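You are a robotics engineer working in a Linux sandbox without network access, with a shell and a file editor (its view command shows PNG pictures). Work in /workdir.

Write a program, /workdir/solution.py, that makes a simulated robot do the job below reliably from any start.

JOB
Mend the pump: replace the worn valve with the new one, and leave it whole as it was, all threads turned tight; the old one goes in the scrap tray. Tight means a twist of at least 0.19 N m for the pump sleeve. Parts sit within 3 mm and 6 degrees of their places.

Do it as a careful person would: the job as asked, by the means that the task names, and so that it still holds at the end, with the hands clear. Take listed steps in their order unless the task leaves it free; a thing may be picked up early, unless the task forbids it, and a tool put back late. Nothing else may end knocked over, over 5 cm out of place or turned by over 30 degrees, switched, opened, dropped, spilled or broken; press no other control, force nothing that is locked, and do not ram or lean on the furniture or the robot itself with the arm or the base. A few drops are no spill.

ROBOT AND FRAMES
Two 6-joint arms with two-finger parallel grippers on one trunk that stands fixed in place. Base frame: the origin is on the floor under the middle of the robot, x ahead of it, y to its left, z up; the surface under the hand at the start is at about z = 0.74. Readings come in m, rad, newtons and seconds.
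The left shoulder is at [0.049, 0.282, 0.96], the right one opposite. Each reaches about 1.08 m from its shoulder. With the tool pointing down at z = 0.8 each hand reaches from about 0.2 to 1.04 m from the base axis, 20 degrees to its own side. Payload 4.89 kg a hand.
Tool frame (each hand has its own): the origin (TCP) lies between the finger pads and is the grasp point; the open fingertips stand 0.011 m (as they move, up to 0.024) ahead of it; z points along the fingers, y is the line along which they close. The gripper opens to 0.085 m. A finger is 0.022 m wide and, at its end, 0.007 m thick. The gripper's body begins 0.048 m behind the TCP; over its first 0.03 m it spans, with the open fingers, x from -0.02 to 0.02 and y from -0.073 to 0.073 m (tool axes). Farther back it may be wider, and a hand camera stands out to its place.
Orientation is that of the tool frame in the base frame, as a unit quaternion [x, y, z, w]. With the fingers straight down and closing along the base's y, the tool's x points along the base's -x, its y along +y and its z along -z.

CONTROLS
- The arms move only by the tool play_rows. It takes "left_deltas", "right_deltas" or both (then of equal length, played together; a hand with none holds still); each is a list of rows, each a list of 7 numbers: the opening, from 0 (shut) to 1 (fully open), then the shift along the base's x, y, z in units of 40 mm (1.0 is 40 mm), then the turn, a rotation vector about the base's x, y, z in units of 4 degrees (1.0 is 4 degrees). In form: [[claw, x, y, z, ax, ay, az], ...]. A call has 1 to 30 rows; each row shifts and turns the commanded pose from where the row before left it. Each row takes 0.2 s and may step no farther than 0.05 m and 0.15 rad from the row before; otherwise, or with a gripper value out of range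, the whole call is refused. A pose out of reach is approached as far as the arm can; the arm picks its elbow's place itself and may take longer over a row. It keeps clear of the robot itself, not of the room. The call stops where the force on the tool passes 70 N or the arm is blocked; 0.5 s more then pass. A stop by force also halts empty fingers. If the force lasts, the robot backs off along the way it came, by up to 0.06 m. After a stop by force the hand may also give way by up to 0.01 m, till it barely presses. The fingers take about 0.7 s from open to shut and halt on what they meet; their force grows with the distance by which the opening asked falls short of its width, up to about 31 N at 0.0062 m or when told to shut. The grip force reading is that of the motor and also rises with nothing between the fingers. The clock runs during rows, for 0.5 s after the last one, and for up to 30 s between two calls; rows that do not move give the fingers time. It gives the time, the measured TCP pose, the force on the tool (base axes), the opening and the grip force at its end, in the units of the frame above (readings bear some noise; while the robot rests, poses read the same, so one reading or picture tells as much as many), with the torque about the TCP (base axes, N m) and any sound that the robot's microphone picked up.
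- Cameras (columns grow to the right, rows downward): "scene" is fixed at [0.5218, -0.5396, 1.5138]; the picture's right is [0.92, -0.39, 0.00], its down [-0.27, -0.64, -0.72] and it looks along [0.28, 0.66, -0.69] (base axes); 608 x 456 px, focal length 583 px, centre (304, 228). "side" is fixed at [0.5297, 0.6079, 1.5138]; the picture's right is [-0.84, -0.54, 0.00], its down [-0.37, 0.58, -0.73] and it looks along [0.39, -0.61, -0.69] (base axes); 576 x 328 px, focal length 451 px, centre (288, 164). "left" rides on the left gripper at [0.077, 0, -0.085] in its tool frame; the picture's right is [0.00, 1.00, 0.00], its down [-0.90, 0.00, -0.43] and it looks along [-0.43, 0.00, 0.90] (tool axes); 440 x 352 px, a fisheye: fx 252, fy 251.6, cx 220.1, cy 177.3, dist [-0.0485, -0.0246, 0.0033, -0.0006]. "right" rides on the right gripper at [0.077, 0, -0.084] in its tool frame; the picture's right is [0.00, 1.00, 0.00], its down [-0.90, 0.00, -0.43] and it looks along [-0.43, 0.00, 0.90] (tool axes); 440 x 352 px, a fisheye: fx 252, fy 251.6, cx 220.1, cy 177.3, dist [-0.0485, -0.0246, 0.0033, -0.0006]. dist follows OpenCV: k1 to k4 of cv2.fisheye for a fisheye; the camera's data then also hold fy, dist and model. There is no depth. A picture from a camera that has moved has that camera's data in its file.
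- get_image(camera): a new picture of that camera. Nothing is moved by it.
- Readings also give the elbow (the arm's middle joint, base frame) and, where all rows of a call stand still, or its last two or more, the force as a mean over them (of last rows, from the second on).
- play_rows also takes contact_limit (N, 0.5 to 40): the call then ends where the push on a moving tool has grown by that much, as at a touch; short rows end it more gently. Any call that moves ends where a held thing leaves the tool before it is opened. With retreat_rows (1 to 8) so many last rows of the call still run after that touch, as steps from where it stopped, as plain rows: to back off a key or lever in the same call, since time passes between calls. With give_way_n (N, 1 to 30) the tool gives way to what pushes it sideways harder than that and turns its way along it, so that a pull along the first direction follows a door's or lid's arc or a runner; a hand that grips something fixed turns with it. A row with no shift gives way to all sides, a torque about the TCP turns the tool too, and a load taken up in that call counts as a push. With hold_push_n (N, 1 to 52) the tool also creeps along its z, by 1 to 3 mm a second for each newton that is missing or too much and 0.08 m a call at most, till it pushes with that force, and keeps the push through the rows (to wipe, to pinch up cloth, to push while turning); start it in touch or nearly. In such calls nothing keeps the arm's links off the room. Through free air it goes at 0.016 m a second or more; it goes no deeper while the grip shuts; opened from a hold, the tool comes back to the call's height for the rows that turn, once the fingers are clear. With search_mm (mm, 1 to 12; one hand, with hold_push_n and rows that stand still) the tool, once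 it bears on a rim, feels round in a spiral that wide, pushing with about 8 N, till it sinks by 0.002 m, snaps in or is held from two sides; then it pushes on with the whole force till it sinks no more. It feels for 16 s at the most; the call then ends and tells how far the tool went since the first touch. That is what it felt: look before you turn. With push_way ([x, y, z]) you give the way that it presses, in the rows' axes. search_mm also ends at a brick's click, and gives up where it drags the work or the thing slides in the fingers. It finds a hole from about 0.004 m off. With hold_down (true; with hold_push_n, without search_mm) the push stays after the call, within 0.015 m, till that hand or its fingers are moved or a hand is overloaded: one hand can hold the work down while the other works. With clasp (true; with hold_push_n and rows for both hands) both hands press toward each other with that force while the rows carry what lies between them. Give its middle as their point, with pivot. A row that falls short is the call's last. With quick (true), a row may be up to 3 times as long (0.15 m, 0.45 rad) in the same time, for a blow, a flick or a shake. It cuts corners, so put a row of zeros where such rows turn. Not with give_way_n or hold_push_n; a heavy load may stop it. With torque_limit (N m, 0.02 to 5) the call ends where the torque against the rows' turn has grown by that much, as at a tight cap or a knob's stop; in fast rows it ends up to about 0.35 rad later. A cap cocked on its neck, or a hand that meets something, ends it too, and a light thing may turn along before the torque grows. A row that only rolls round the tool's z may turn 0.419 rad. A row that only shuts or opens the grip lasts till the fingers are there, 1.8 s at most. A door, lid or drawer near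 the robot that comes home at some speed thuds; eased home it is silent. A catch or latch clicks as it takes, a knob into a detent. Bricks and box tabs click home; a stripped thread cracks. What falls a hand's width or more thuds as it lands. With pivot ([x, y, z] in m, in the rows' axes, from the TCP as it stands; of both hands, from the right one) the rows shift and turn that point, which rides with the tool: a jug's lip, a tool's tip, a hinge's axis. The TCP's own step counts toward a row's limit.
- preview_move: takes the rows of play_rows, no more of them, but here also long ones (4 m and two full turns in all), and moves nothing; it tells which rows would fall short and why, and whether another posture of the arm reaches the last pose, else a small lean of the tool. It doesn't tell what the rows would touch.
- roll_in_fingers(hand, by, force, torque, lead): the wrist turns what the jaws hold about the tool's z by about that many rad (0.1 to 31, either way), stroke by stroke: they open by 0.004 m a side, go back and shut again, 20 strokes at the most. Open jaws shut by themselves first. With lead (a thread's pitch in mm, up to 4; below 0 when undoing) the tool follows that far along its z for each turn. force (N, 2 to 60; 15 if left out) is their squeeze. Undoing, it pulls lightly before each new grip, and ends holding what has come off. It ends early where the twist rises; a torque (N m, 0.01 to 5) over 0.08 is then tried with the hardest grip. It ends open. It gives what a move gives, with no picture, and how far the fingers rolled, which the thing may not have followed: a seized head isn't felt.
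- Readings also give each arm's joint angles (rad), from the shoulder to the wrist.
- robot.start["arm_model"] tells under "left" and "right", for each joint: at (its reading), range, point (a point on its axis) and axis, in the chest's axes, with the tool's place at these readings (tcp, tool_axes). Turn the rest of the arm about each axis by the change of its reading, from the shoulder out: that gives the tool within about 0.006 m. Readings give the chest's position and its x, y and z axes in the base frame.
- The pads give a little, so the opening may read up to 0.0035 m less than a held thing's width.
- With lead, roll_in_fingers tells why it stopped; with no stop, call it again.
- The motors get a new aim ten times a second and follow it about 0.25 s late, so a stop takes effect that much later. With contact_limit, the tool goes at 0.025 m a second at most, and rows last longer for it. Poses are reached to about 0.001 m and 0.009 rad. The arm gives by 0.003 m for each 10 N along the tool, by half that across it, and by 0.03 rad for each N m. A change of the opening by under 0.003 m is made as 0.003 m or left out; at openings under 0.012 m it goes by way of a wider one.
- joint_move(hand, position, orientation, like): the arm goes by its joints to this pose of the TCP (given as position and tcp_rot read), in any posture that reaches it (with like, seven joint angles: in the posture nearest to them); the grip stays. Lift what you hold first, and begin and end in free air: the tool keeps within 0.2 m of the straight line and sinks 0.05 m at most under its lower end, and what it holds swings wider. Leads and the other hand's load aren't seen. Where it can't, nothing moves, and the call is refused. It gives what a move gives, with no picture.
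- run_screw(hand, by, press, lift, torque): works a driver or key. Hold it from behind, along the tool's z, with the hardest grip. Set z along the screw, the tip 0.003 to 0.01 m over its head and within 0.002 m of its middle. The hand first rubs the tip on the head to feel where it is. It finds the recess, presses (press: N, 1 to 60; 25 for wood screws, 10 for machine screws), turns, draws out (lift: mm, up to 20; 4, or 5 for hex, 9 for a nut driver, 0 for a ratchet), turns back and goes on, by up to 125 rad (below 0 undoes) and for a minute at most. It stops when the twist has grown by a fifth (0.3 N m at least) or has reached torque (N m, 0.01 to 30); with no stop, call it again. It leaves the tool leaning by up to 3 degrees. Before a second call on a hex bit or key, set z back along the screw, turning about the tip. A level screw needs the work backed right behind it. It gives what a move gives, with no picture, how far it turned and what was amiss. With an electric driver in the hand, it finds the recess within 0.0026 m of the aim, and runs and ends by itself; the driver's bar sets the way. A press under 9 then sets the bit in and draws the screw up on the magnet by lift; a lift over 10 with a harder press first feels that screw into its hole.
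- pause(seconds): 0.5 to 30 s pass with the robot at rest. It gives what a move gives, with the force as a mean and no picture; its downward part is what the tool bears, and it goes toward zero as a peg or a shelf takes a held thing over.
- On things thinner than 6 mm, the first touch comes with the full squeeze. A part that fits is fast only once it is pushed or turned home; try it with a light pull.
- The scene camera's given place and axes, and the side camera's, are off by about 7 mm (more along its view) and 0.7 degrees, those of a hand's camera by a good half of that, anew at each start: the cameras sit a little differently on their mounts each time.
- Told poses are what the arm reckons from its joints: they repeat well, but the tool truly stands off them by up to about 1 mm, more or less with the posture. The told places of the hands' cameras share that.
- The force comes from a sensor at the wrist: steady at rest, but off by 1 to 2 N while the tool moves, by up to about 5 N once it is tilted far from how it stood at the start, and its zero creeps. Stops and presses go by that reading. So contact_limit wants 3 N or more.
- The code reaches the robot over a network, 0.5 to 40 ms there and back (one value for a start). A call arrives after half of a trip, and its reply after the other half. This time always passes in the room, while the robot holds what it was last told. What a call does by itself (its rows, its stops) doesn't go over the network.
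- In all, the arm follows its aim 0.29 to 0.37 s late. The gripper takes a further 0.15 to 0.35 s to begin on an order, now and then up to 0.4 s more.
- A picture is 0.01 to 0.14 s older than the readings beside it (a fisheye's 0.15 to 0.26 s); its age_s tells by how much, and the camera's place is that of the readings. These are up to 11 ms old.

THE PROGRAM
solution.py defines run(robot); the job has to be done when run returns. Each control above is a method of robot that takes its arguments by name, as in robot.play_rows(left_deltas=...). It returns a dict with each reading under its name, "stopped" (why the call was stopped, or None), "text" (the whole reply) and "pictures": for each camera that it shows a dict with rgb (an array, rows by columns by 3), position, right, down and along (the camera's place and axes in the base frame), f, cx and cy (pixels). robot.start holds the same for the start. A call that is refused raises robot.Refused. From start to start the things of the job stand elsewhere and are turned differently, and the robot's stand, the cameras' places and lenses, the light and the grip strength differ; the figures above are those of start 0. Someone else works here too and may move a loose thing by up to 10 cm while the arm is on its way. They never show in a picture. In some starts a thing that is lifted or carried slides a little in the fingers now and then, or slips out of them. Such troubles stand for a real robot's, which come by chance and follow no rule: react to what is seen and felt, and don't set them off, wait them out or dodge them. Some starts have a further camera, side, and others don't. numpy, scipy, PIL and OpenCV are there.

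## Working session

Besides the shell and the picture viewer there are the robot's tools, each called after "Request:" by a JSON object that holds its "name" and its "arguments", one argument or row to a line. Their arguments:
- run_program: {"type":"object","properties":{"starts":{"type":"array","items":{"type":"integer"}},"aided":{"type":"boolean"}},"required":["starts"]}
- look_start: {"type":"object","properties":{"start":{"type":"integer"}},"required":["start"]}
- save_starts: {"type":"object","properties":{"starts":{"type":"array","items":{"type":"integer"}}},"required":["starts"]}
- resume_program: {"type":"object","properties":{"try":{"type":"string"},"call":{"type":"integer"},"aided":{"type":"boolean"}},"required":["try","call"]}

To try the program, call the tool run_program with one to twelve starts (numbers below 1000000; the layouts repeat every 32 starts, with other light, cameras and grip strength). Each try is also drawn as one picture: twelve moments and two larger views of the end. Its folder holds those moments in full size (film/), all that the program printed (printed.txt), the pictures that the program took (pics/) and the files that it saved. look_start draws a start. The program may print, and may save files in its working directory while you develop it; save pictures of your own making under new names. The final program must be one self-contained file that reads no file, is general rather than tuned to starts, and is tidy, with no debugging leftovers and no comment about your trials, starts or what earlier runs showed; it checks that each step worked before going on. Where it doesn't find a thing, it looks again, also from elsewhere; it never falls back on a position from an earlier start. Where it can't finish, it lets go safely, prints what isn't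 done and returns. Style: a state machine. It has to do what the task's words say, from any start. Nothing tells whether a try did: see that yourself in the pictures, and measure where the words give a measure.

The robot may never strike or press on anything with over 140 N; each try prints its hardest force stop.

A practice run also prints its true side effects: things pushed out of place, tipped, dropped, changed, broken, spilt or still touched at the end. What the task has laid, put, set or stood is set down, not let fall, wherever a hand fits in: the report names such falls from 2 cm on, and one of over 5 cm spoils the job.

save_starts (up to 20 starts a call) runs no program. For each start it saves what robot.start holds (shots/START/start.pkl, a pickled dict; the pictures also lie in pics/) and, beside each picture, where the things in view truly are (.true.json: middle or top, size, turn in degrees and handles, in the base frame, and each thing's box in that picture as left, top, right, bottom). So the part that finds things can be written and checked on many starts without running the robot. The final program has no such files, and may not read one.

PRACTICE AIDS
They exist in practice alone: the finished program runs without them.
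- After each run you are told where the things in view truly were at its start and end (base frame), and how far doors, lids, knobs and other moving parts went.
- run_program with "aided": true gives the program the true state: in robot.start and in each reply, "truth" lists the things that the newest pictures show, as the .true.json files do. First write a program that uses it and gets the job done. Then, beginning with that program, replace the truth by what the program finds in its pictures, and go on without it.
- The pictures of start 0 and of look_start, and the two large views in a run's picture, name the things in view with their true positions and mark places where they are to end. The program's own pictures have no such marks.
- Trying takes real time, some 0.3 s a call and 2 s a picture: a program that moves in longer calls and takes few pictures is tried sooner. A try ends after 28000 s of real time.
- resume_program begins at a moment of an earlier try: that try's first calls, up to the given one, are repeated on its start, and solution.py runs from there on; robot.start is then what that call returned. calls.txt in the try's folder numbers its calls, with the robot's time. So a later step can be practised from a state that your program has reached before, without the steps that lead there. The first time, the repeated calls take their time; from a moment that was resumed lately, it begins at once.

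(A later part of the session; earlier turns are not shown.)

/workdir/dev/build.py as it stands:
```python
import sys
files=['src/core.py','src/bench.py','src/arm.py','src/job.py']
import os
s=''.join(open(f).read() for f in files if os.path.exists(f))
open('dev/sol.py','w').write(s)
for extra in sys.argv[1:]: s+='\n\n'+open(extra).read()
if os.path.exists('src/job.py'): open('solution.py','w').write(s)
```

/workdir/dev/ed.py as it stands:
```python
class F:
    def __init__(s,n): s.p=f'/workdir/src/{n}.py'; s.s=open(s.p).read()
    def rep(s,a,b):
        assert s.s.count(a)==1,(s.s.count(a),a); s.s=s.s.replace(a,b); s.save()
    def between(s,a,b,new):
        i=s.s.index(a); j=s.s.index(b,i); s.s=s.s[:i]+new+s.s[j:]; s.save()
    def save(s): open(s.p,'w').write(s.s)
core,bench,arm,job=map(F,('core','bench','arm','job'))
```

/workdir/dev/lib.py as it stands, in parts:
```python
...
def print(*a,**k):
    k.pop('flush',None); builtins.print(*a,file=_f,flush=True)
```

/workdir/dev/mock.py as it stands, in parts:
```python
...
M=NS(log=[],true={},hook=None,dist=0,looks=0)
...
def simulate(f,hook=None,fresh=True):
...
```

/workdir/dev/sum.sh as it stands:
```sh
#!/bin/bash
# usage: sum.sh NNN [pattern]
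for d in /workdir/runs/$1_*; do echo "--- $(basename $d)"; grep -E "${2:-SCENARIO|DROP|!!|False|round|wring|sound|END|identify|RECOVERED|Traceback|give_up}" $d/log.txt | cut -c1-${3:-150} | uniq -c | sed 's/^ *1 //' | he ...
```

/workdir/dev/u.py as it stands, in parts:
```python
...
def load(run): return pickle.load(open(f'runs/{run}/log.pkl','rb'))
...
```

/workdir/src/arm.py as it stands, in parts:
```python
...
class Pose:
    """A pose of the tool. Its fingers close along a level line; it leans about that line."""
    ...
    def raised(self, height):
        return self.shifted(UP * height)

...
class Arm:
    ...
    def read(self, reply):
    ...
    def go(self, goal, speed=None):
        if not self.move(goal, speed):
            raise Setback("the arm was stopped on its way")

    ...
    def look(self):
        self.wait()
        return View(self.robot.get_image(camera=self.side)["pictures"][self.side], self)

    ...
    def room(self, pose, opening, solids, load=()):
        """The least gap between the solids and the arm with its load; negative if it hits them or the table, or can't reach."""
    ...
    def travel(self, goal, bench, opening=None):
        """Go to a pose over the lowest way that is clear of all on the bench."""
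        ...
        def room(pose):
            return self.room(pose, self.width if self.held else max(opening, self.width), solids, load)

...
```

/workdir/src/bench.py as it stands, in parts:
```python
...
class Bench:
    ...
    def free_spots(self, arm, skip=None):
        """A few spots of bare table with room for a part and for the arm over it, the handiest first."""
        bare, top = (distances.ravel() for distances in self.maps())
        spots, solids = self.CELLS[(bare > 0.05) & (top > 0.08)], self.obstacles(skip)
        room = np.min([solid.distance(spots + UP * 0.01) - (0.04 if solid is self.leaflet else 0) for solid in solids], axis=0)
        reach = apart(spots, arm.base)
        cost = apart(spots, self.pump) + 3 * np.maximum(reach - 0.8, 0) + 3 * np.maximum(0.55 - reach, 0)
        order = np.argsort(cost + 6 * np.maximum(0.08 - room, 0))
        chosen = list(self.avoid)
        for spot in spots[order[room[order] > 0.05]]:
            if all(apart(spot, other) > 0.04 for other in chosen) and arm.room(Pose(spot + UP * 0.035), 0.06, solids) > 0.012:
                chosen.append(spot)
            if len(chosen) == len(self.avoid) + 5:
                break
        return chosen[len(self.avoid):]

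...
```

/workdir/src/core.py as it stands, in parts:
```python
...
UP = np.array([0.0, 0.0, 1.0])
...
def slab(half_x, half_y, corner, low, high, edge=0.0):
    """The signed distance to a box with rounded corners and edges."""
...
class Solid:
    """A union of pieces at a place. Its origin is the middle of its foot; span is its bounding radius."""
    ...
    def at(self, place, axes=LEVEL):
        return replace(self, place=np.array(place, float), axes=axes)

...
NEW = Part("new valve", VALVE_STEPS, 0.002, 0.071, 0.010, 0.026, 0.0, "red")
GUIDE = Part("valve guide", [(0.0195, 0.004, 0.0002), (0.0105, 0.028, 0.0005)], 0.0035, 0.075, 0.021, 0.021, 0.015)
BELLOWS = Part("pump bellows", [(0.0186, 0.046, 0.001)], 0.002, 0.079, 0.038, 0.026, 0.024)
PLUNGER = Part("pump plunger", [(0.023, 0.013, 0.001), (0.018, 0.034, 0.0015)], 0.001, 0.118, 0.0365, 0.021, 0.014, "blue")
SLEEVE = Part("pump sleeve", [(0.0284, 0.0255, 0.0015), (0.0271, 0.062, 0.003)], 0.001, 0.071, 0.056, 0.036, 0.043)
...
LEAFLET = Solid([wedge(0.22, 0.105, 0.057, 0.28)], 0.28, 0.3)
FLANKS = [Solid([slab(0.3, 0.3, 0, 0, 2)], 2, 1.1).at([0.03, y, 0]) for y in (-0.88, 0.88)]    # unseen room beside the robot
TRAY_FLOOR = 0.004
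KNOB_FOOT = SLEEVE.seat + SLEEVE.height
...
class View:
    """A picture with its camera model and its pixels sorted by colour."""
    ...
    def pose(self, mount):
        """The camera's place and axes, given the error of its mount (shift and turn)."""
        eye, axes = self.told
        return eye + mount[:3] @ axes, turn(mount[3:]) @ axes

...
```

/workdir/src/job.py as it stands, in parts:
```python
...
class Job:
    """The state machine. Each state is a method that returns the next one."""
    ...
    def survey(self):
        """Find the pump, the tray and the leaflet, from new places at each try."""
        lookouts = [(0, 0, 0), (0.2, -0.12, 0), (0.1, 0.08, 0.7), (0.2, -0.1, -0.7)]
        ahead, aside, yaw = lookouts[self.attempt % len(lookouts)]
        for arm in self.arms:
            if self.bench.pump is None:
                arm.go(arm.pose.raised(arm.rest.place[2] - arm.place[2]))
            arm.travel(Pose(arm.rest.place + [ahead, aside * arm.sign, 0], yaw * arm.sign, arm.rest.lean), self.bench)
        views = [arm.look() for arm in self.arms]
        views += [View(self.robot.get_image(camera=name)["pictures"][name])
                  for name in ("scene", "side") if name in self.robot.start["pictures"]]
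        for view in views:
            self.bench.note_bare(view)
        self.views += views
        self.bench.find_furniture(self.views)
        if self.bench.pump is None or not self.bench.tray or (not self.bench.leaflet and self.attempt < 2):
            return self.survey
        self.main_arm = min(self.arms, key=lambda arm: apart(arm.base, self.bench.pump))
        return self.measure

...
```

```bash
cd /workdir && cat > /tmp/e.py <<'E'
exec(open('dev/ed.py').read())
core.rep('''FLANKS = [Solid([slab(0.3, 0.3, 0, 0, 2)], 2, 1.1).at([0.03, y, 0]) for y in (-0.88, 0.88)]    # unseen room beside the robot
''','''FLANKS = [Solid([slab(0.45, 0.3, 0, 0, 2)], 2, 1.2).at([0, y, 0]) for y in (-0.88, 0.88)]    # the unseen room beside the robot
''')
bench.rep("arm.room(Pose(spot + UP * 0.035), 0.06, solids) > 0.012:","arm.room(Pose(spot + UP * 0.035), 0.06, solids) > 0.003:")
job.rep('''        views = [arm.look() for arm in self.arms]
        views += [View(self.robot.get_image(camera=name)["pictures"][name])
                  for name in ("scene", "side") if name in self.robot.start["pictures"]]
''','''        views = [arm.look() for arm in self.arms] + [View(self.robot.get_image(camera="scene")["pictures"]["scene"])]
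''')
E
python3 /tmp/e.py; python3 dev/build.py dev/trace.py
cat > /tmp/a.py <<'E'
exec(open('dev/mock.py').read())
for f in ('runs/018_start114/fail_126.pkl','runs/023_start146/bench.pkl'):
    t=time.time(); print(simulate(f),time.time()-t,M.dist); print('\n'.join(l for l in M.log if 'plan' in l or '!!' in l or 'OUT' in l))
j=M.job
for a in j.arms:
    for ahead,aside,yaw in [(0, 0, 0), (0.2, -0.12, 0), (0.1, 0.08, 0.7), (0.2, -0.1, -0.7),(0.15,0,.7)]:
        print(a.side,ahead,aside,yaw,round(a.room(Pose(a.rest.place + [ahead, aside * a.sign, 0], yaw * a.sign, a.rest.lean),.085,FLANKS),3))
for s in range(32):
    S=pickle.load(open(f'shots/{s}/start.pkl','rb')); j=Job(NS(start=S))
    print(s,[(np.round(a.place,2).tolist(),round(a.room(a.pose,.085,FLANKS),2),round(a.room(a.pose.raised(1.16-a.place[2]),.085,FLANKS),2)) for a in j.arms],'side' in S['pictures'], np.round(j.arms[0].base,3))
E
python3 /tmp/a.py
```

```text
(True, 'The pump is mended: the new valve is in, the sleeve is tight and the worn valve lies in the tray.\n') 15.917665004730225 18.766873800034798
   plan right aside [ 0.81 -0.3   0.86] yaw 0 lean 0
   plan right aside [ 0.81 -0.3   0.9 ] yaw 0 lean 0
   plan right aside [ 0.81 -0.3   0.86] yaw 0 lean 0
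   plan right aside [ 0.81 -0.3   0.85] yaw 0 lean 0
   plan right tray [ 0.81 -0.3   0.85] yaw 0 lean -10
   plan left aside [ 0.74 -0.22  0.78] yaw -180 lean 10
   plan right pump [0.62 0.18 0.78] yaw -30 lean -10
   plan right pump [0.43 0.11 0.78] yaw 0 lean 0
   plan right pump [0.52 0.15 0.78] yaw 0 lean 0
   plan right pump [ 0.86 -0.46  0.78] yaw 0 lean 0
   plan right pump [0.43 0.   0.79] yaw 0 lean 0
(True, 'The pump is mended: the new valve is in, the sleeve is tight and the worn valve lies in the tray.\n') 11.97615098953247 11.724772138372781
   plan right aside [ 0.81 -0.3   0.86] yaw 0 lean 0
   plan right aside [ 0.81 -0.3   0.9 ] yaw 0 lean 0
   plan right aside [ 0.81 -0.3   0.86] yaw 0 lean 0
   plan right aside [ 0.81 -0.3   0.85] yaw 0 lean 0
   plan right tray [ 0.81 -0.3   0.86] yaw 0 lean 0
   plan right pump [ 0.74 -0.22  0.78] yaw 0 lean 0
   plan right pump [0.73 0.01 0.78] yaw 0 lean 0
   plan right pump [0.4  0.01 0.78] yaw 0 lean 0
   plan right pump [ 0.91 -0.42  0.78] yaw 0 lean 0
   plan right pump [ 0.82 -0.46  0.79] yaw 0 lean 0
left 0 0 0 0.042
left 0.2 -0.12 0 0.102
left 0.1 0.08 0.7 0.007
left 0.2 -0.1 -0.7 0.074
left 0.15 0 0.7 0.063
right 0 0 0 0.042
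right 0.2 -0.12 0 0.102
right 0.1 0.08 0.7 0.007
right 0.2 -0.1 -0.7 0.074
right 0.15 0 0.7 0.063
0 [([0.5, 0.25, 1.14], np.float64(0.1), np.float64(0.1)), ([0.52, -0.21, 1.09], np.float64(0.1), np.float64(0.1))] True [0.06 0.42 0.96]
1 [([0.56, 0.38, 1.09], np.float64(0.03), np.float64(0.03)), ([0.55, -0.11, 1.12], np.float64(0.12), np.float64(0.12))] True [0.06 0.42 0.96]
2 [([0.52, 0.32, 1.15], np.float64(0.07), np.float64(0.07)), ([0.6, -0.19, 1.07], np.float64(0.11), np.float64(0.11))] True [0.06 0.42 0.96]
3 [([0.6, 0.37, 1.09], np.float64(0.04), np.float64(0.04)), ([0.61, -0.16, 1.1], np.float64(0.12), np.float64(0.12))] True [0.06 0.42 0.96]
4 [([0.59, 0.45, 1.07], np.float64(-0.03), np.float64(-0.03)), ([0.55, -0.12, 1.06], np.float64(0.12), np.float64(0.12))] True [0.06 0.42 0.96]
5 [([0.64, 0.38, 1.13], np.float64(0.05), np.float64(0.05)), ([0.46, -0.1, 1.15], np.float64(0.1), np.float64(0.1))] True [0.06 0.42 0.96]
6 [([0.6, 0.46, 1.08], np.float64(-0.03), np.float64(-0.03)), ([0.54, -0.14, 1.05], np.float64(0.12), np.float64(0.11))] True [0.06 0.42 0.96]
7 [([0.51, 0.36, 1.16], np.float64(0.05), np.float64(0.05)), ([0.53, -0.17, 1.08], np.float64(0.11), np.float64(0.11))] True [0.06 0.42 0.96]
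8 [([0.63, 0.44, 1.1], np.float64(0.0), np.float64(0.0)), ([0.54, -0.15, 1.1], np.float64(0.11), np.float64(0.11))] True [0.06 0.42 0.96]
9 [([0.64, 0.46, 1.14], np.float64(-0.01), np.float64(-0.01)), ([0.55, -0.12, 1.08], np.float64(0.12), np.float64(0.12))] True [0.06 0.42 0.96]
10 [([0.68, 0.31, 1.06], np.float64(0.1), np.float64(0.1)), ([0.64, -0.24, 1.1], np.float64(0.11), np.float64(0.11))] True [0.06 0.42 0.96]
11 [([0.56, 0.33, 1.08], np.float64(0.06), np.float64(0.06)), ([0.62, -0.25, 1.07], np.float64(0.11), np.float64(0.1))] True [0.06 0.42 0.96]
12 [([0.53, 0.3, 1.15], np.float64(0.09), np.float64(0.09)), ([0.55, -0.1, 1.12], np.float64(0.13), np.float64(0.13))] True [0.06 0.42 0.96]
13 [([0.57, 0.35, 1.13], np.float64(0.05), np.float64(0.05)), ([0.55, -0.26, 1.09], np.float64(0.1), np.float64(0.1))] True [0.06 0.42 0.96]
14 [([0.61, 0.36, 1.14], np.float64(0.05), np.float64(0.05)), ([0.55, -0.13, 1.13], np.float64(0.12), np.float64(0.12))] True [0.06 0.42 0.96]
15 [([0.55, 0.31, 1.13], np.float64(0.09), np.float64(0.09)), ([0.54, -0.16, 1.15], np.float64(0.11), np.float64(0.11))] True [0.06 0.42 0.96]
16 [([0.52, 0.22, 1.07], np.float64(0.1), np.float64(0.1)), ([0.54, -0.16, 1.12], np.float64(0.11), np.float64(0.11))] True [0.06 0.42 0.96]
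17 [([0.59, 0.24, 1.06], np.float64(0.11), np.float64(0.1)), ([0.54, -0.16, 1.11], np.float64(0.11), np.float64(0.11))] True [0.06 0.42 0.96]
18 [([0.47, 0.0, 1.11], np.float64(0.14), np.float64(0.14)), ([0.57, -0.5, 1.09], np.float64(-0.06), np.float64(-0.06))] True [0.06 0.42 0.96]
19 [([0.51, 0.24, 1.15], np.float64(0.1), np.float64(0.1)), ([0.54, -0.16, 1.05], np.float64(0.11), np.float64(0.11))] True [0.06 0.42 0.96]
20 [([0.65, 0.43, 1.06], np.float64(0.02), np.float64(0.02)), ([0.56, -0.07, 1.07], np.float64(0.14), np.float64(0.14))] True [0.06 0.42 0.96]
21 [([0.57, 0.27, 1.1], np.float64(0.1), np.float64(0.1)), ([0.55, -0.29, 1.15], np.float64(0.1), np.float64(0.1))] True [0.06 0.42 0.96]
22 [([0.57, 0.21, 1.13], np.float64(0.11), np.float64(0.11)), ([0.64, -0.25, 1.06], np.float64(0.11), np.float64(0.11))] True [0.06 0.42 0.96]
23 [([0.57, 0.32, 1.06], np.float64(0.07), np.float64(0.07)), ([0.62, -0.21, 1.06], np.float64(0.11), np.float64(0.11))] True [0.06 0.42 0.96]
24 [([0.59, 0.27, 1.13], np.float64(0.1), np.float64(0.1)), ([0.54, -0.14, 1.1], np.float64(0.12), np.float64(0.12))] True [0.06 0.42 0.96]
25 [([0.54, 0.28, 1.12], np.float64(0.1), np.float64(0.1)), ([0.55, -0.09, 1.07], np.float64(0.13), np.float64(0.13))] True [0.06 0.42 0.96]
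26 [([0.58, 0.47, 1.09], np.float64(-0.04), np.float64(-0.04)), ([0.55, -0.11, 1.14], np.float64(0.12), np.float64(0.12))] True [0.06 0.42 0.96]
27 [([0.63, 0.51, 1.07], np.float64(-0.04), np.float64(-0.04)), ([0.55, -0.13, 1.1], np.float64(0.12), np.float64(0.12))] True [0.06 0.42 0.96]
28 [([0.67, 0.45, 1.06], np.float64(0.0), np.float64(0.0)), ([0.55, -0.13, 1.09], np.float64(0.12), np.float64(0.12))] True [0.06 0.42 0.96]
29 [([0.5, 0.26, 1.1], np.float64(0.1), np.float64(0.1)), ([0.53, -0.17, 1.06], np.float64(0.11), np.float64(0.11))] True [0.06 0.42 0.96]
30 [([0.63, 0.43, 1.06], np.float64(0.01), np.float64(0.01)), ([0.55, -0.09, 1.1], np.float64(0.13), np.float64(0.13))] True [0.06 0.42 0.96]
31 [([0.61, 0.34, 1.12], np.float64(0.07), np.float64(0.07)), ([0.58, -0.29, 1.07], np.float64(0.1), np.float64(0.1))] True [0.06 0.42 0.96]
```

```bash
cd /workdir && cat > /tmp/e.py <<'E'
exec(open('dev/ed.py').read())
job.between('''        lookouts = [''','''        views = [arm.look()''','''        lookouts = [(0, 0, 0), (0.2, -0.12, 0), (0.15, 0, 0.7), (0.2, -0.1, -0.7)]
        ahead, aside, yaw = lookouts[self.attempt % len(lookouts)]
        for arm in self.arms:
            lookout = Pose(arm.rest.place + [ahead, aside * arm.sign, 0], yaw * arm.sign, arm.rest.lean)
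            if self.bench.pump is None:
                arm.go(arm.pose.raised(lookout.place[2] - arm.place[2]))
                arm.go(lookout)
            else:
                arm.travel(lookout, self.bench)
''')
E
python3 /tmp/e.py; python3 dev/build.py dev/trace.py
```

```text
(no output)
```

Request:
{"name": "run_program", "arguments": {
  "starts": [146,178,210,144,128,129,150,151,153,154,155,156],
  "aided": true
}}

```text
start 146: the program ran to its end; ended at 575 s after 283 calls; force stops 0; side effects: none; picture: runs/024_start146/film.png
truly, at the start (base frame, m): new valve middle [0.739, -0.224, 0.757], turned 111.0 degrees; pump plunger middle [0.81, -0.3, 0.875], turned 90.0 degrees; pump sleeve middle [0.81, -0.3, 0.842], turned 90.0 degrees; scrap tray top [0.846, -0.125, 0.744], turned 102.0 degrees; pump leaflet middle [0.583, -0.326, 0.873], turned 92.0 degrees
truly, at the end (base frame, m): new valve middle [0.81, -0.3, 0.828], turned 110.0 degrees; pump plunger middle [0.809, -0.3, 0.875], turned 90.0 degrees; pump sleeve middle [0.81, -0.3, 0.842], turned 89.0 degrees; worn valve middle [0.848, -0.124, 0.761], turned 60.0 degrees; scrap tray top [0.846, -0.125, 0.744], turned 102.0 degrees; pump leaflet middle [0.583, -0.326, 0.873], turned 92.0 degrees
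The pump is mended: the new valve is in, the sleeve is tight and the worn valve lies in the tray.

start 178: the program ran to its end; ended at 558 s after 278 calls; force stops 0; side effects: none; picture: runs/024_start178/film.png
truly, at the start (base frame, m): new valve middle [0.739, -0.224, 0.757], turned 111.0 degrees; pump plunger middle [0.81, -0.3, 0.875], turned 90.0 degrees; pump sleeve middle [0.81, -0.3, 0.842], turned 90.0 degrees; scrap tray top [0.846, -0.124, 0.744], turned 102.0 degrees; pump leaflet middle [0.583, -0.326, 0.873], turned 92.0 degrees
truly, at the end (base frame, m): new valve middle [0.81, -0.299, 0.828], turned 110.0 degrees; pump plunger middle [0.81, -0.3, 0.875], turned 89.0 degrees; pump sleeve middle [0.81, -0.3, 0.842], turned 89.0 degrees; worn valve middle [0.847, -0.119, 0.761], turned 60.0 degrees; scrap tray top [0.846, -0.124, 0.744], turned 102.0 degrees; pump leaflet middle [0.583, -0.326, 0.873], turned 92.0 degrees
The pump is mended: the new valve is in, the sleeve is tight and the worn valve lies in the tray.

start 210: the program ran to its end; ended at 583 s after 281 calls; force stops 0; side effects: none; picture: runs/024_start210/film.png
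truly, at the start (base frame, m): new valve middle [0.739, -0.224, 0.757], turned 111.0 degrees; pump plunger middle [0.81, -0.3, 0.875], turned 90.0 degrees; pump sleeve middle [0.81, -0.3, 0.842], turned 90.0 degrees; scrap tray top [0.846, -0.125, 0.744], turned 102.0 degrees; pump leaflet middle [0.583, -0.326, 0.873], turned 92.0 degrees
truly, at the end (base frame, m): new valve middle [0.81, -0.3, 0.828], turned 97.0 degrees; pump plunger middle [0.809, -0.3, 0.875], turned 90.0 degrees; pump sleeve middle [0.81, -0.3, 0.842], turned 89.0 degrees; worn valve middle [0.849, -0.119, 0.761], turned 61.0 degrees; scrap tray top [0.846, -0.125, 0.744], turned 102.0 degrees; pump leaflet middle [0.583, -0.326, 0.873], turned 92.0 degrees
The pump is mended: the new valve is in, the sleeve is tight and the worn valve lies in the tray.

start 144: the program ran to its end; ended at 517 s after 273 calls; force stops 0; side effects: none; picture: runs/024_start144/film.png
truly, at the start (base frame, m): new valve middle [0.777, 0.0, 0.757], turned -99.0 degrees; pump plunger middle [0.69, 0.1, 0.875], turned -90.0 degrees; pump sleeve middle [0.69, 0.1, 0.842], turned -90.0 degrees; scrap tray top [0.655, -0.089, 0.744], turned -107.0 degrees; scrap tray middle [0.655, -0.089, 0.751], turned -107.0 degrees
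truly, at the end (base frame, m): new valve middle [0.69, 0.1, 0.828], turned -103.0 degrees; pump plunger middle [0.69, 0.099, 0.875], turned -90.0 degrees; pump sleeve middle [0.69, 0.1, 0.842], turned -91.0 degrees; worn valve middle [0.653, -0.094, 0.761], turned -90.0 degrees; scrap tray top [0.655, -0.089, 0.744], turned -107.0 degrees
The pump is mended: the new valve is in, the sleeve is tight and the worn valve lies in the tray.

start 128: the program ran to its end; ended at 527 s after 290 calls; force stops 0; side effects: none; picture: runs/024_start128/film.png
truly, at the start (base frame, m): new valve middle [0.954, 0.072, 0.757], turned 80.0 degrees; pump plunger middle [0.79, 0.1, 0.875], turned -90.0 degrees; pump sleeve middle [0.79, 0.1, 0.842], turned -90.0 degrees; scrap tray top [0.724, -0.129, 0.744], turned -38.0 degrees; scrap tray middle [0.724, -0.129, 0.751], turned -38.0 degrees
truly, at the end (base frame, m): new valve middle [0.79, 0.1, 0.828], turned 136.0 degrees; pump plunger middle [0.79, 0.1, 0.875], turned -90.0 degrees; pump sleeve middle [0.79, 0.1, 0.842], turned -91.0 degrees; worn valve middle [0.726, -0.131, 0.761], turned -90.0 degrees; scrap tray top [0.724, -0.129, 0.744], turned -38.0 degrees
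The pump is mended: the new valve is in, the sleeve is tight and the worn valve lies in the tray.

start 129: the program ran to its end; ended at 489 s after 269 calls; force stops 0; side effects: none; picture: runs/024_start129/film.png
truly, at the start (base frame, m): new valve middle [0.905, 0.194, 0.757], turned -59.0 degrees; pump plunger middle [0.79, 0.2, 0.875], turned -90.0 degrees; pump sleeve middle [0.79, 0.2, 0.842], turned -90.0 degrees; scrap tray top [0.716, -0.038, 0.744], turned -73.0 degrees
truly, at the end (base frame, m): new valve middle [0.79, 0.201, 0.828], turned -48.0 degrees; pump plunger middle [0.79, 0.201, 0.875], turned -100.0 degrees; pump sleeve middle [0.79, 0.2, 0.842], turned -98.0 degrees; worn valve middle [0.718, -0.042, 0.761], turned -90.0 degrees; scrap tray top [0.716, -0.038, 0.744], turned -73.0 degrees
The pump is mended: the new valve is in, the sleeve is tight and the worn valve lies in the tray.

start 150: the program ran to its end; ended at 561 s after 316 calls; force stops 0; side effects: none; picture: runs/024_start150/film.png
truly, at the start (base frame, m): new valve middle [0.855, -0.123, 0.757], turned -22.0 degrees; pump plunger middle [0.79, 0.05, 0.875], turned -90.0 degrees; pump sleeve middle [0.79, 0.05, 0.842], turned -90.0 degrees; scrap tray top [0.699, -0.12, 0.744], turned 159.0 degrees; scrap tray middle [0.699, -0.12, 0.751], turned 159.0 degrees
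truly, at the end (base frame, m): new valve middle [0.79, 0.05, 0.828], turned -98.0 degrees; pump plunger middle [0.789, 0.05, 0.875], turned -71.0 degrees; pump sleeve middle [0.79, 0.05, 0.842], turned -98.0 degrees; worn valve middle [0.701, -0.121, 0.761], turned -90.0 degrees; scrap tray top [0.699, -0.12, 0.744], turned 159.0 degrees
The pump is mended: the new valve is in, the sleeve is tight and the worn valve lies in the tray.

start 151: the program ran to its end; ended at 527 s after 289 calls; force stops 0; side effects: none; picture: runs/024_start151/film.png
truly, at the start (base frame, m): new valve middle [0.831, 0.114, 0.757], turned 79.0 degrees; pump plunger middle [0.69, 0.1, 0.875], turned -90.0 degrees; pump sleeve middle [0.69, 0.1, 0.842], turned -90.0 degrees; scrap tray top [0.876, -0.133, 0.744], turned 81.0 degrees
truly, at the end (base frame, m): new valve middle [0.689, 0.1, 0.828], turned 79.0 degrees; pump plunger middle [0.69, 0.1, 0.875], turned -90.0 degrees; pump sleeve middle [0.69, 0.1, 0.842], turned -97.0 degrees; worn valve middle [0.869, -0.125, 0.761], turned -72.0 degrees; scrap tray top [0.876, -0.133, 0.744], turned 81.0 degrees
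The pump is mended: the new valve is in, the sleeve is tight and the worn valve lies in the tray.

start 153: the program ran to its end; ended at 484 s after 269 calls; force stops 0; side effects: none; picture: runs/024_start153/film.png
truly, at the start (base frame, m): new valve middle [0.903, 0.144, 0.757], turned -30.0 degrees; pump plunger middle [0.79, 0.15, 0.875], turned -90.0 degrees; pump sleeve middle [0.79, 0.15, 0.842], turned -90.0 degrees; scrap tray top [0.818, -0.041, 0.744], turned 3.0 degrees
truly, at the end (base frame, m): new valve middle [0.79, 0.149, 0.828], turned -30.0 degrees; pump plunger middle [0.79, 0.149, 0.875], turned -90.0 degrees; pump sleeve middle [0.79, 0.15, 0.842], turned -91.0 degrees; worn valve middle [0.816, -0.046, 0.761], turned -90.0 degrees; scrap tray top [0.818, -0.041, 0.744], turned 3.0 degrees
The pump is mended: the new valve is in, the sleeve is tight and the worn valve lies in the tray.

start 154: the program ran to its end; ended at 511 s after 270 calls; force stops 0; side effects: none; picture: runs/024_start154/film.png
truly, at the start (base frame, m): new valve middle [0.906, 0.24, 0.757], turned 108.0 degrees; pump plunger middle [0.79, 0.2, 0.875], turned -90.0 degrees; pump sleeve middle [0.79, 0.2, 0.842], turned -90.0 degrees; scrap tray top [0.859, -0.05, 0.744], turned 42.0 degrees
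truly, at the end (base frame, m): new valve middle [0.789, 0.2, 0.828], turned 108.0 degrees; pump plunger middle [0.789, 0.2, 0.875], turned -90.0 degrees; pump sleeve middle [0.79, 0.2, 0.842], turned -92.0 degrees; worn valve middle [0.86, -0.05, 0.761], turned -89.0 degrees; scrap tray top [0.859, -0.05, 0.744], turned 42.0 degrees
The pump is mended: the new valve is in, the sleeve is tight and the worn valve lies in the tray.

start 155: the program ran to its end; ended at 527 s after 267 calls; force stops 0; side effects: none; picture: runs/024_start155/film.png
truly, at the start (base frame, m): new valve middle [0.79, 0.129, 0.757], turned -29.0 degrees; pump plunger middle [0.79, 0.25, 0.875], turned -90.0 degrees; pump sleeve middle [0.79, 0.25, 0.842], turned -90.0 degrees; scrap tray top [0.776, 0.003, 0.744], turned 141.0 degrees
truly, at the end (base frame, m): new valve middle [0.79, 0.251, 0.828], turned -59.0 degrees; pump plunger middle [0.789, 0.25, 0.875], turned -90.0 degrees; pump sleeve middle [0.79, 0.25, 0.842], turned -91.0 degrees; worn valve middle [0.776, 0.0, 0.761], turned -90.0 degrees; scrap tray top [0.776, 0.003, 0.744], turned 141.0 degrees
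The pump is mended: the new valve is in, the sleeve is tight and the worn valve lies in the tray.

start 156: the program ran to its end; ended at 557 s after 312 calls; force stops 0; side effects: none; picture: runs/024_start156/film.png
truly, at the start (base frame, m): new valve middle [0.801, 0.088, 0.757], turned -49.0 degrees; pump plunger middle [0.89, 0.2, 0.875], turned -90.0 degrees; pump sleeve middle [0.89, 0.2, 0.842], turned -90.0 degrees; scrap tray top [0.889, -0.024, 0.744], turned 172.0 degrees
truly, at the end (base frame, m): new valve middle [0.89, 0.2, 0.828], turned -50.0 degrees; pump plunger middle [0.89, 0.2, 0.875], turned -103.0 degrees; pump sleeve middle [0.89, 0.2, 0.842], turned -91.0 degrees; worn valve middle [0.887, -0.029, 0.761], turned -91.0 degrees; scrap tray top [0.889, -0.024, 0.744], turned 172.0 degrees
The pump is mended: the new valve is in, the sleeve is tight and the worn valve lies in the tray.
```

```bash
cd /workdir && dev/sum.sh 024 "!!|False|round|sound|Traceback|give_up|recover|stop: play_rows [^t]|wring" 150 14; grep -h "put_in" -A1 runs/024*/log.txt runs/023*/log.txt | grep -E "feel" | awk '{print $2}' | sort -n | tr '\n' ' '; echo; grep -E "plan|feel" runs/024_start150/log.txt | cut -c1-150;  grep -E "plan|feel" runs/024_start129/log.txt | cut -c1-150
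```

```text
--- 024_start128
   wring 0.65 -91.0
--- 024_start129
   wring 0.86 -98.0
--- 024_start144
   stop: play_rows stopped in row 2 (left hand): it sank and bears again, or is held from two sides; the commanded pose is now the measured one
   round True [0.6895 0.1009 0.8564]
   wring 0.68 -91.0
--- 024_start146
   wring 0.6 89.0
--- 024_start150
   stop: play_rows stopped in row 4 (left hand): the held thing left the tool; the commanded pose is now the measured one
  !! Setback('a part slipped out of the fingers')
== recover pump bellows aside t=189 call 88
   stop: play_rows stopped in row 5 (left hand): the held thing left the tool; the commanded pose is now the measured one
  !! Setback('a part slipped out of the fingers')
== recover pump plunger pump t=403 call 246
   wring 0.74 -98.0
--- 024_start151
   wring 0.74 -97.0
--- 024_start153
   wring 0.81 -91.0
--- 024_start154
   wring 0.74 -92.0
--- 024_start155
   wring 0.94 -91.0
--- 024_start156
  !! Setback('the hand met something on its way to the pump bellows')
== recover pump bellows pump t=323 call 189
   stop: play_rows stopped in row 5 (left hand): the held thing left the tool; the commanded pose is now the measured one
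  !! Setback('a part slipped out of the fingers')
== recover pump bellows pump t=352 call 212
   identify False [0.479 0.31  0.755] False
   wring 0.78 -91.0
--- 024_start178
   wring 0.66 89.0
--- 024_start210
   wring 0.51 89.0
-0.7 -0.5 -0.5 -0.4 -0.4 -0.4 -0.4 -0.2 -0.2 -0.2 -0.2 -0.2 -0.1 -0.1 -0.1 -0.1 -0.1 -0.1 -0.1 -0.1 -0.1 -0.1 -0.1 -0.1 -0.1 -0.1 -0.1 -0.1 -0.1 -0.1 -0.0 -0.0 -0.0 -0.0 -0.0 -0.0 -0.0 -0.0 -0.0 0.0 0.0 0.0 0.0 0.0 0.0 0.0 0.0 0.0 0.0 0.0 0.0 0.0 0.1 0.1 0.1 0.1 0.1 0.1 0.1 0.1 0.1 0.1 0.1 0.1 0.1 0.1 0.1 0.1 0.1 0.1 0.1 0.2 0.2 0.2 0.2 0.2 0.2 0.2 0.3 0.3 0.3 0.3 0.3 0.3 0.3 0.4 0.4 0.4 0.4 0.5 0.6 0.6 0.6 0.7 0.7 0.7 0.7 0.7 0.8 0.8 0.8 0.8 0.9 1.0 1.0 1.0 1.1 1.1 1.4 27.2 
   plan left aside [0.789 0.05  0.861] yaw 0 lean 0
   feel 1.9 off [0.1, -0.2] F [-0.2, -0.1, 0.1] w 0.0559 yaw 0 lean -0 [0.65, 0.05, 0.771]
   plan left aside [0.789 0.05  0.896] yaw 0 lean 0
   feel 0.2 off [0.2, -0.1] F [-0.4, -0.1, 0.6] w 0.0365 yaw 0 lean 0 [0.791, 0.21, 0.757]
   plan left aside [0.789 0.05  0.861] yaw 0 lean 0
   plan left aside [0.789 0.05  0.854] yaw 0 lean 0
   feel 0.1 off [0.3, -0.1] F [0.1, -0.5, 0.6] w 0.0209 yaw 0 lean 0 [0.701, 0.26, 0.754]
   plan left tray [0.789 0.05  0.855] yaw 0 lean 0
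   feel -0.1 off [-0.1, 0.4] F [-0.6, 0.1, 0.7] w 0.0099 yaw 0 lean 0 [0.701, -0.122, 0.761]
   plan left aside [ 0.854 -0.118  0.783] yaw 105 lean 20
   feel 0.2 off [0.0, -0.0] F [-0.7, -0.1, 1.8] w 0.0099 yaw 0 lean 20 [0.57, -0.03, 0.757]
   plan left pump [ 0.57  -0.03   0.784] yaw -30 lean 0
   feel 0.2 off [0.3, 0.1] F [-0.5, 0.1, 1.2] w 0.0099 yaw 0 lean 0 [0.79, 0.05, 0.828]
   feel -1.9 off [0.6, 0.1] F [-0.4, 0.1, 1.8] w 0.0 yaw 0 lean 0 [0.79, 0.05, 0.827]
   plan left pump [0.701 0.26  0.779] yaw 0 lean 0
   feel -0.5 off [0.0, -0.2] F [-0.5, -0.2, 0.3] w 0.0209 yaw 0 lean -0 [0.79, 0.049, 0.829]
   feel -0.1 off [-0.1, -0.6] F [-0.3, 0.0, 0.4] w 0.0148 yaw 0 lean 0 [0.79, 0.049, 0.829]
   plan left pump [0.666 0.167 0.783] yaw 0 lean 0
   feel 0.1 off [-0.3, 0.1] F [-0.4, 0.0, 1.1] w 0.0376 yaw 0 lean 0 [0.789, 0.05, 0.842]
   feel 0.0 off [0.0, 0.3] F [-0.8, -0.1, 1.6] w 0.0243 yaw 0 lean 0 [0.789, 0.05, 0.842]
   plan left pump [0.79  0.21  0.778] yaw 0 lean 0
   plan left pump [0.778 0.214 0.778] yaw -30 lean 0
   feel -0.1 off [-0.2, 0.2] F [-0.4, 0.2, 1.5] w 0.0365 yaw 0 lean 0 [0.789, 0.05, 0.875]
   feel 0.5 off [0.5, -0.6] F [-0.1, 0.0, 0.6] w 0.0144 yaw 0 lean 0 [0.789, 0.05, 0.875]
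   plan left pump [0.65 0.05 0.79] yaw 0 lean 0
   feel -0.0 off [0.7, 0.1] F [-0.2, 0.2, 0.8] w 0.0555 yaw 0 lean -0 [0.79, 0.05, 0.848]
   feel 0.5 off [-0.2, -0.2] F [-0.5, 1.0, 0.6] w 0.0433 yaw 0 lean 0 [0.79, 0.05, 0.842]
   plan left aside [0.79  0.201 0.861] yaw 0 lean 0
   feel 1.8 off [0.7, -0.0] F [0.6, 0.5, 0.2] w 0.0559 yaw 0 lean -0 [0.651, 0.2, 0.771]
   plan left aside [0.79  0.201 0.896] yaw 0 lean 0
   feel -0.5 off [-0.5, -0.3] F [-0.3, 0.6, 1.0] w 0.0357 yaw 0 lean 0 [0.789, 0.359, 0.757]
   plan left aside [0.79  0.201 0.861] yaw 0 lean 0
   feel 0.1 off [0.6, 0.3] F [0.2, 0.2, 1.2] w 0.038 yaw 0 lean -0 [0.67, 0.32, 0.763]
   plan left aside [0.79  0.201 0.854] yaw 0 lean 0
   feel -0.6 off [0.3, -0.2] F [0.6, 0.7, 0.8] w 0.0205 yaw 0 lean 0 [0.65, 0.09, 0.754]
   plan left tray [0.79  0.201 0.855] yaw 0 lean 0
   feel -0.2 off [0.2, -0.2] F [0.4, 0.6, 1.2] w 0.0099 yaw 0 lean 0 [0.718, -0.041, 0.761]
   plan left pump [0.906 0.195 0.784] yaw 0 lean 0
   feel -0.4 off [-0.0, -0.1] F [0.6, 1.0, 0.5] w 0.0099 yaw 0 lean 0 [0.789, 0.201, 0.828]
   feel -0.2 off [-0.3, -0.1] F [0.1, 1.3, 1.0] w 0.0 yaw 0 lean 0 [0.79, 0.201, 0.828]
   plan left pump [0.651 0.091 0.779] yaw 0 lean 0
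   feel -0.0 off [0.3, -0.4] F [0.5, 0.8, 0.8] w 0.0205 yaw 0 lean 0 [0.79, 0.201, 0.829]
   feel 0.4 off [0.1, -0.1] F [-0.1, 0.4, 1.0] w 0.0152 yaw 0 lean 0 [0.79, 0.201, 0.829]
   plan left pump [0.671 0.321 0.783] yaw 0 lean 0
   feel 0.3 off [0.7, 0.1] F [0.5, 0.8, 0.8] w 0.038 yaw 0 lean 0 [0.79, 0.201, 0.842]
   feel 0.3 off [0.3, 0.4] F [-0.4, -0.1, 1.4] w 0.0239 yaw 0 lean 0 [0.79, 0.201, 0.842]
   plan left pump [0.79  0.361 0.778] yaw 0 lean 0
   feel -0.1 off [0.8, -0.1] F [0.4, 1.0, 0.5] w 0.0357 yaw 0 lean -0 [0.791, 0.201, 0.875]
   feel 1.2 off [0.4, -0.4] F [-0.2, 1.3, 0.9] w 0.0141 yaw 0 lean 0 [0.791, 0.201, 0.875]
   plan left pump [0.652 0.201 0.79 ] yaw 0 lean 0
   feel 0.2 off [0.6, -0.9] F [0.3, -0.1, 0.0] w 0.0555 yaw 0 lean -0 [0.79, 0.2, 0.848]
   feel 1.0 off [0.3, 0.2] F [0.2, 1.0, 0.8] w 0.0433 yaw 0 lean 0 [0.79, 0.2, 0.842]
```

```bash
cd /workdir && for s in 150 156; do grep -B5 -A7 -E "left the tool|met something" runs/024_start$s/log.txt | cut -c1-170; echo; done; grep -B6 -A6 "round True" runs/024_start144/log.txt | cut -c1-170; cat runs/024_start156/printed.txt
```

```text
   track True at [0.79, 0.2096, 0.757] tilt 0 az -0 err [-1.0, -0.4, 0.0] truetilt 0
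== take_off pump bellows aside t=172 call 76
   plan left aside [0.789 0.05  0.861] yaw 0 lean 0
   take True 0.038 [0.8, -0.0, 42.8] y -0.8
== set_down pump bellows aside t=184 call 85
   stop: play_rows stopped in row 4 (left hand): the held thing left the tool; the commanded pose is now the measured one
  !! Setback('a part slipped out of the fingers')
== recover pump bellows aside t=189 call 88
== search pump bellows None t=193 call 92
   identify True [0.672 0.168 0.755] at [0.6659, 0.1673, 0.763] tilt 0 az -0 err [-0.1, -0.7, 0.0] truetilt 0
== take_off valve guide aside t=204 call 101
   plan left aside [0.789 0.05  0.854] yaw 0 lean 0
   take True 0.0209 [1.2, -0.0, 38.7] y -0.6
--
   plan left pump [0.79  0.21  0.778] yaw 0 lean 0
   track True at [0.7903, 0.2093, 0.757] tilt 0 az -0 err [-0.7, -0.7, 0.0] truetilt 0
   track True at [0.7901, 0.2093, 0.757] tilt 0 az 180 err [-0.9, -0.7, 0.0] truetilt 0
   take True 0.0365 [-0.3, 0.0, 38.2] y 0.3
== put_in pump plunger pump t=402 call 245
   stop: play_rows stopped in row 5 (left hand): the held thing left the tool; the commanded pose is now the measured one
  !! Setback('a part slipped out of the fingers')
== recover pump plunger pump t=403 call 246
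== search pump plunger None t=407 call 250
   identify True [0.779 0.214 0.751] at [0.7782, 0.2138, 0.757] tilt 0 az -0 err [-0.8, -0.2, 0.0] truetilt 0
== pick_up pump plunger pump t=418 call 259
   plan left pump [0.778 0.214 0.778] yaw -30 lean 0
   track True at [0.7783, 0.214, 0.757] tilt 0 az -0 err [-0.7, 0.0, 0.0] truetilt 0

== check_seat valve guide pump t=308 call 179
   feel 0.7 off [-0.1, 0.2] F [0.1, 0.1, 0.9] w 0.0149 yaw 0 lean 0 [0.89, 0.201, 0.829]
== pick_up pump bellows pump t=318 call 185
   plan left pump [0.76  0.31  0.783] yaw 0 lean 0
   track True at [0.7604, 0.3101, 0.763] tilt 0 az -0 err [-0.6, 1.1, 0.0] truetilt 0
  !! Setback('the hand met something on its way to the pump bellows')
== recover pump bellows pump t=323 call 189
== search pump bellows None t=327 call 193
   identify True [0.773 0.377 0.755] at [0.7692, 0.3748, 0.763] tilt 0 az -0 err [-0.8, 0.8, 0.0] truetilt 0
== pick_up pump bellows pump t=338 call 202
   plan left pump [0.769 0.375 0.783] yaw -30 lean 0
   track True at [0.769, 0.3748, 0.763] tilt 0 az -0 err [-1.0, 0.8, 0.0] truetilt 0
   track True at [0.7687, 0.3748, 0.763] tilt 0 az -0 err [-1.3, 0.8, 0.0] truetilt 0
   take True 0.0381 [0.4, -0.0, 42.4] y -0.7
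== put_in pump bellows pump t=350 call 211
   stop: play_rows stopped in row 5 (left hand): the held thing left the tool; the commanded pose is now the measured one
  !! Setback('a part slipped out of the fingers')
== recover pump bellows pump t=352 call 212
== search pump bellows None t=356 call 216
   identify False [0.479 0.31  0.755] False
   identify True [0.773 0.373 0.755] at [0.7696, 0.3759, 0.763] tilt 0 az -0 err [-0.4, 0.9, 0.0] truetilt 0
== pick_up pump bellows pump t=375 call 231
   plan left pump [0.77  0.376 0.783] yaw 30 lean 0

   track True at [0.5397, -0.0106, 0.754] tilt 0 az 180 err [-0.3, -0.6, 0.0] truetilt 0
   track True at [0.5397, -0.0105, 0.754] tilt 0 az 180 err [-0.3, -0.5, 0.0] truetilt 0
   take True 0.0207 [0.8, 0.0, 38.9] y 0.7
== put_in valve guide pump t=303 call 174
   feel 27.2 off [0.1, 0.3] F [0.1, -0.8, 0.2] w 0.0207 yaw 0 lean 0 [0.69, 0.099, 0.856]
   stop: play_rows stopped in row 2 (left hand): it sank and bears again, or is held from two sides; the commanded pose is now the measured one
   round True [0.6895 0.1009 0.8564]
   feel 0.0 off [0.4, -0.5] F [0.5, -0.5, 0.7] w 0.0207 yaw 0 lean 0 [0.69, 0.101, 0.829]
== check_seat valve guide pump t=325 call 185
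   feel -0.1 off [0.5, -0.5] F [-1.1, 0.1, 1.3] w 0.0147 yaw 0 lean 0 [0.69, 0.101, 0.829]
== pick_up pump bellows pump t=334 call 191
   plan left pump [0.581 0.229 0.783] yaw 0 lean 0
   track True at [0.5803, 0.2296, 0.763] tilt 0 az -0 err [0.3, -0.4, 0.0] truetilt 0
The pump is mended: the new valve is in, the sleeve is tight and the worn valve lies in the tray.
```

```bash
cd /workdir && cat > /tmp/cfg.py <<'E'
SALT, DROP_TIMES, EARLY = 1, 1, 1
DROP_PARTS, DROP_MODES = [SLEEVE, PLUNGER, BELLOWS, GUIDE, NEW], ['edge']
E
python3 dev/build.py dev/trace.py /tmp/cfg.py dev/drop.py
```

```text
(no output)
```

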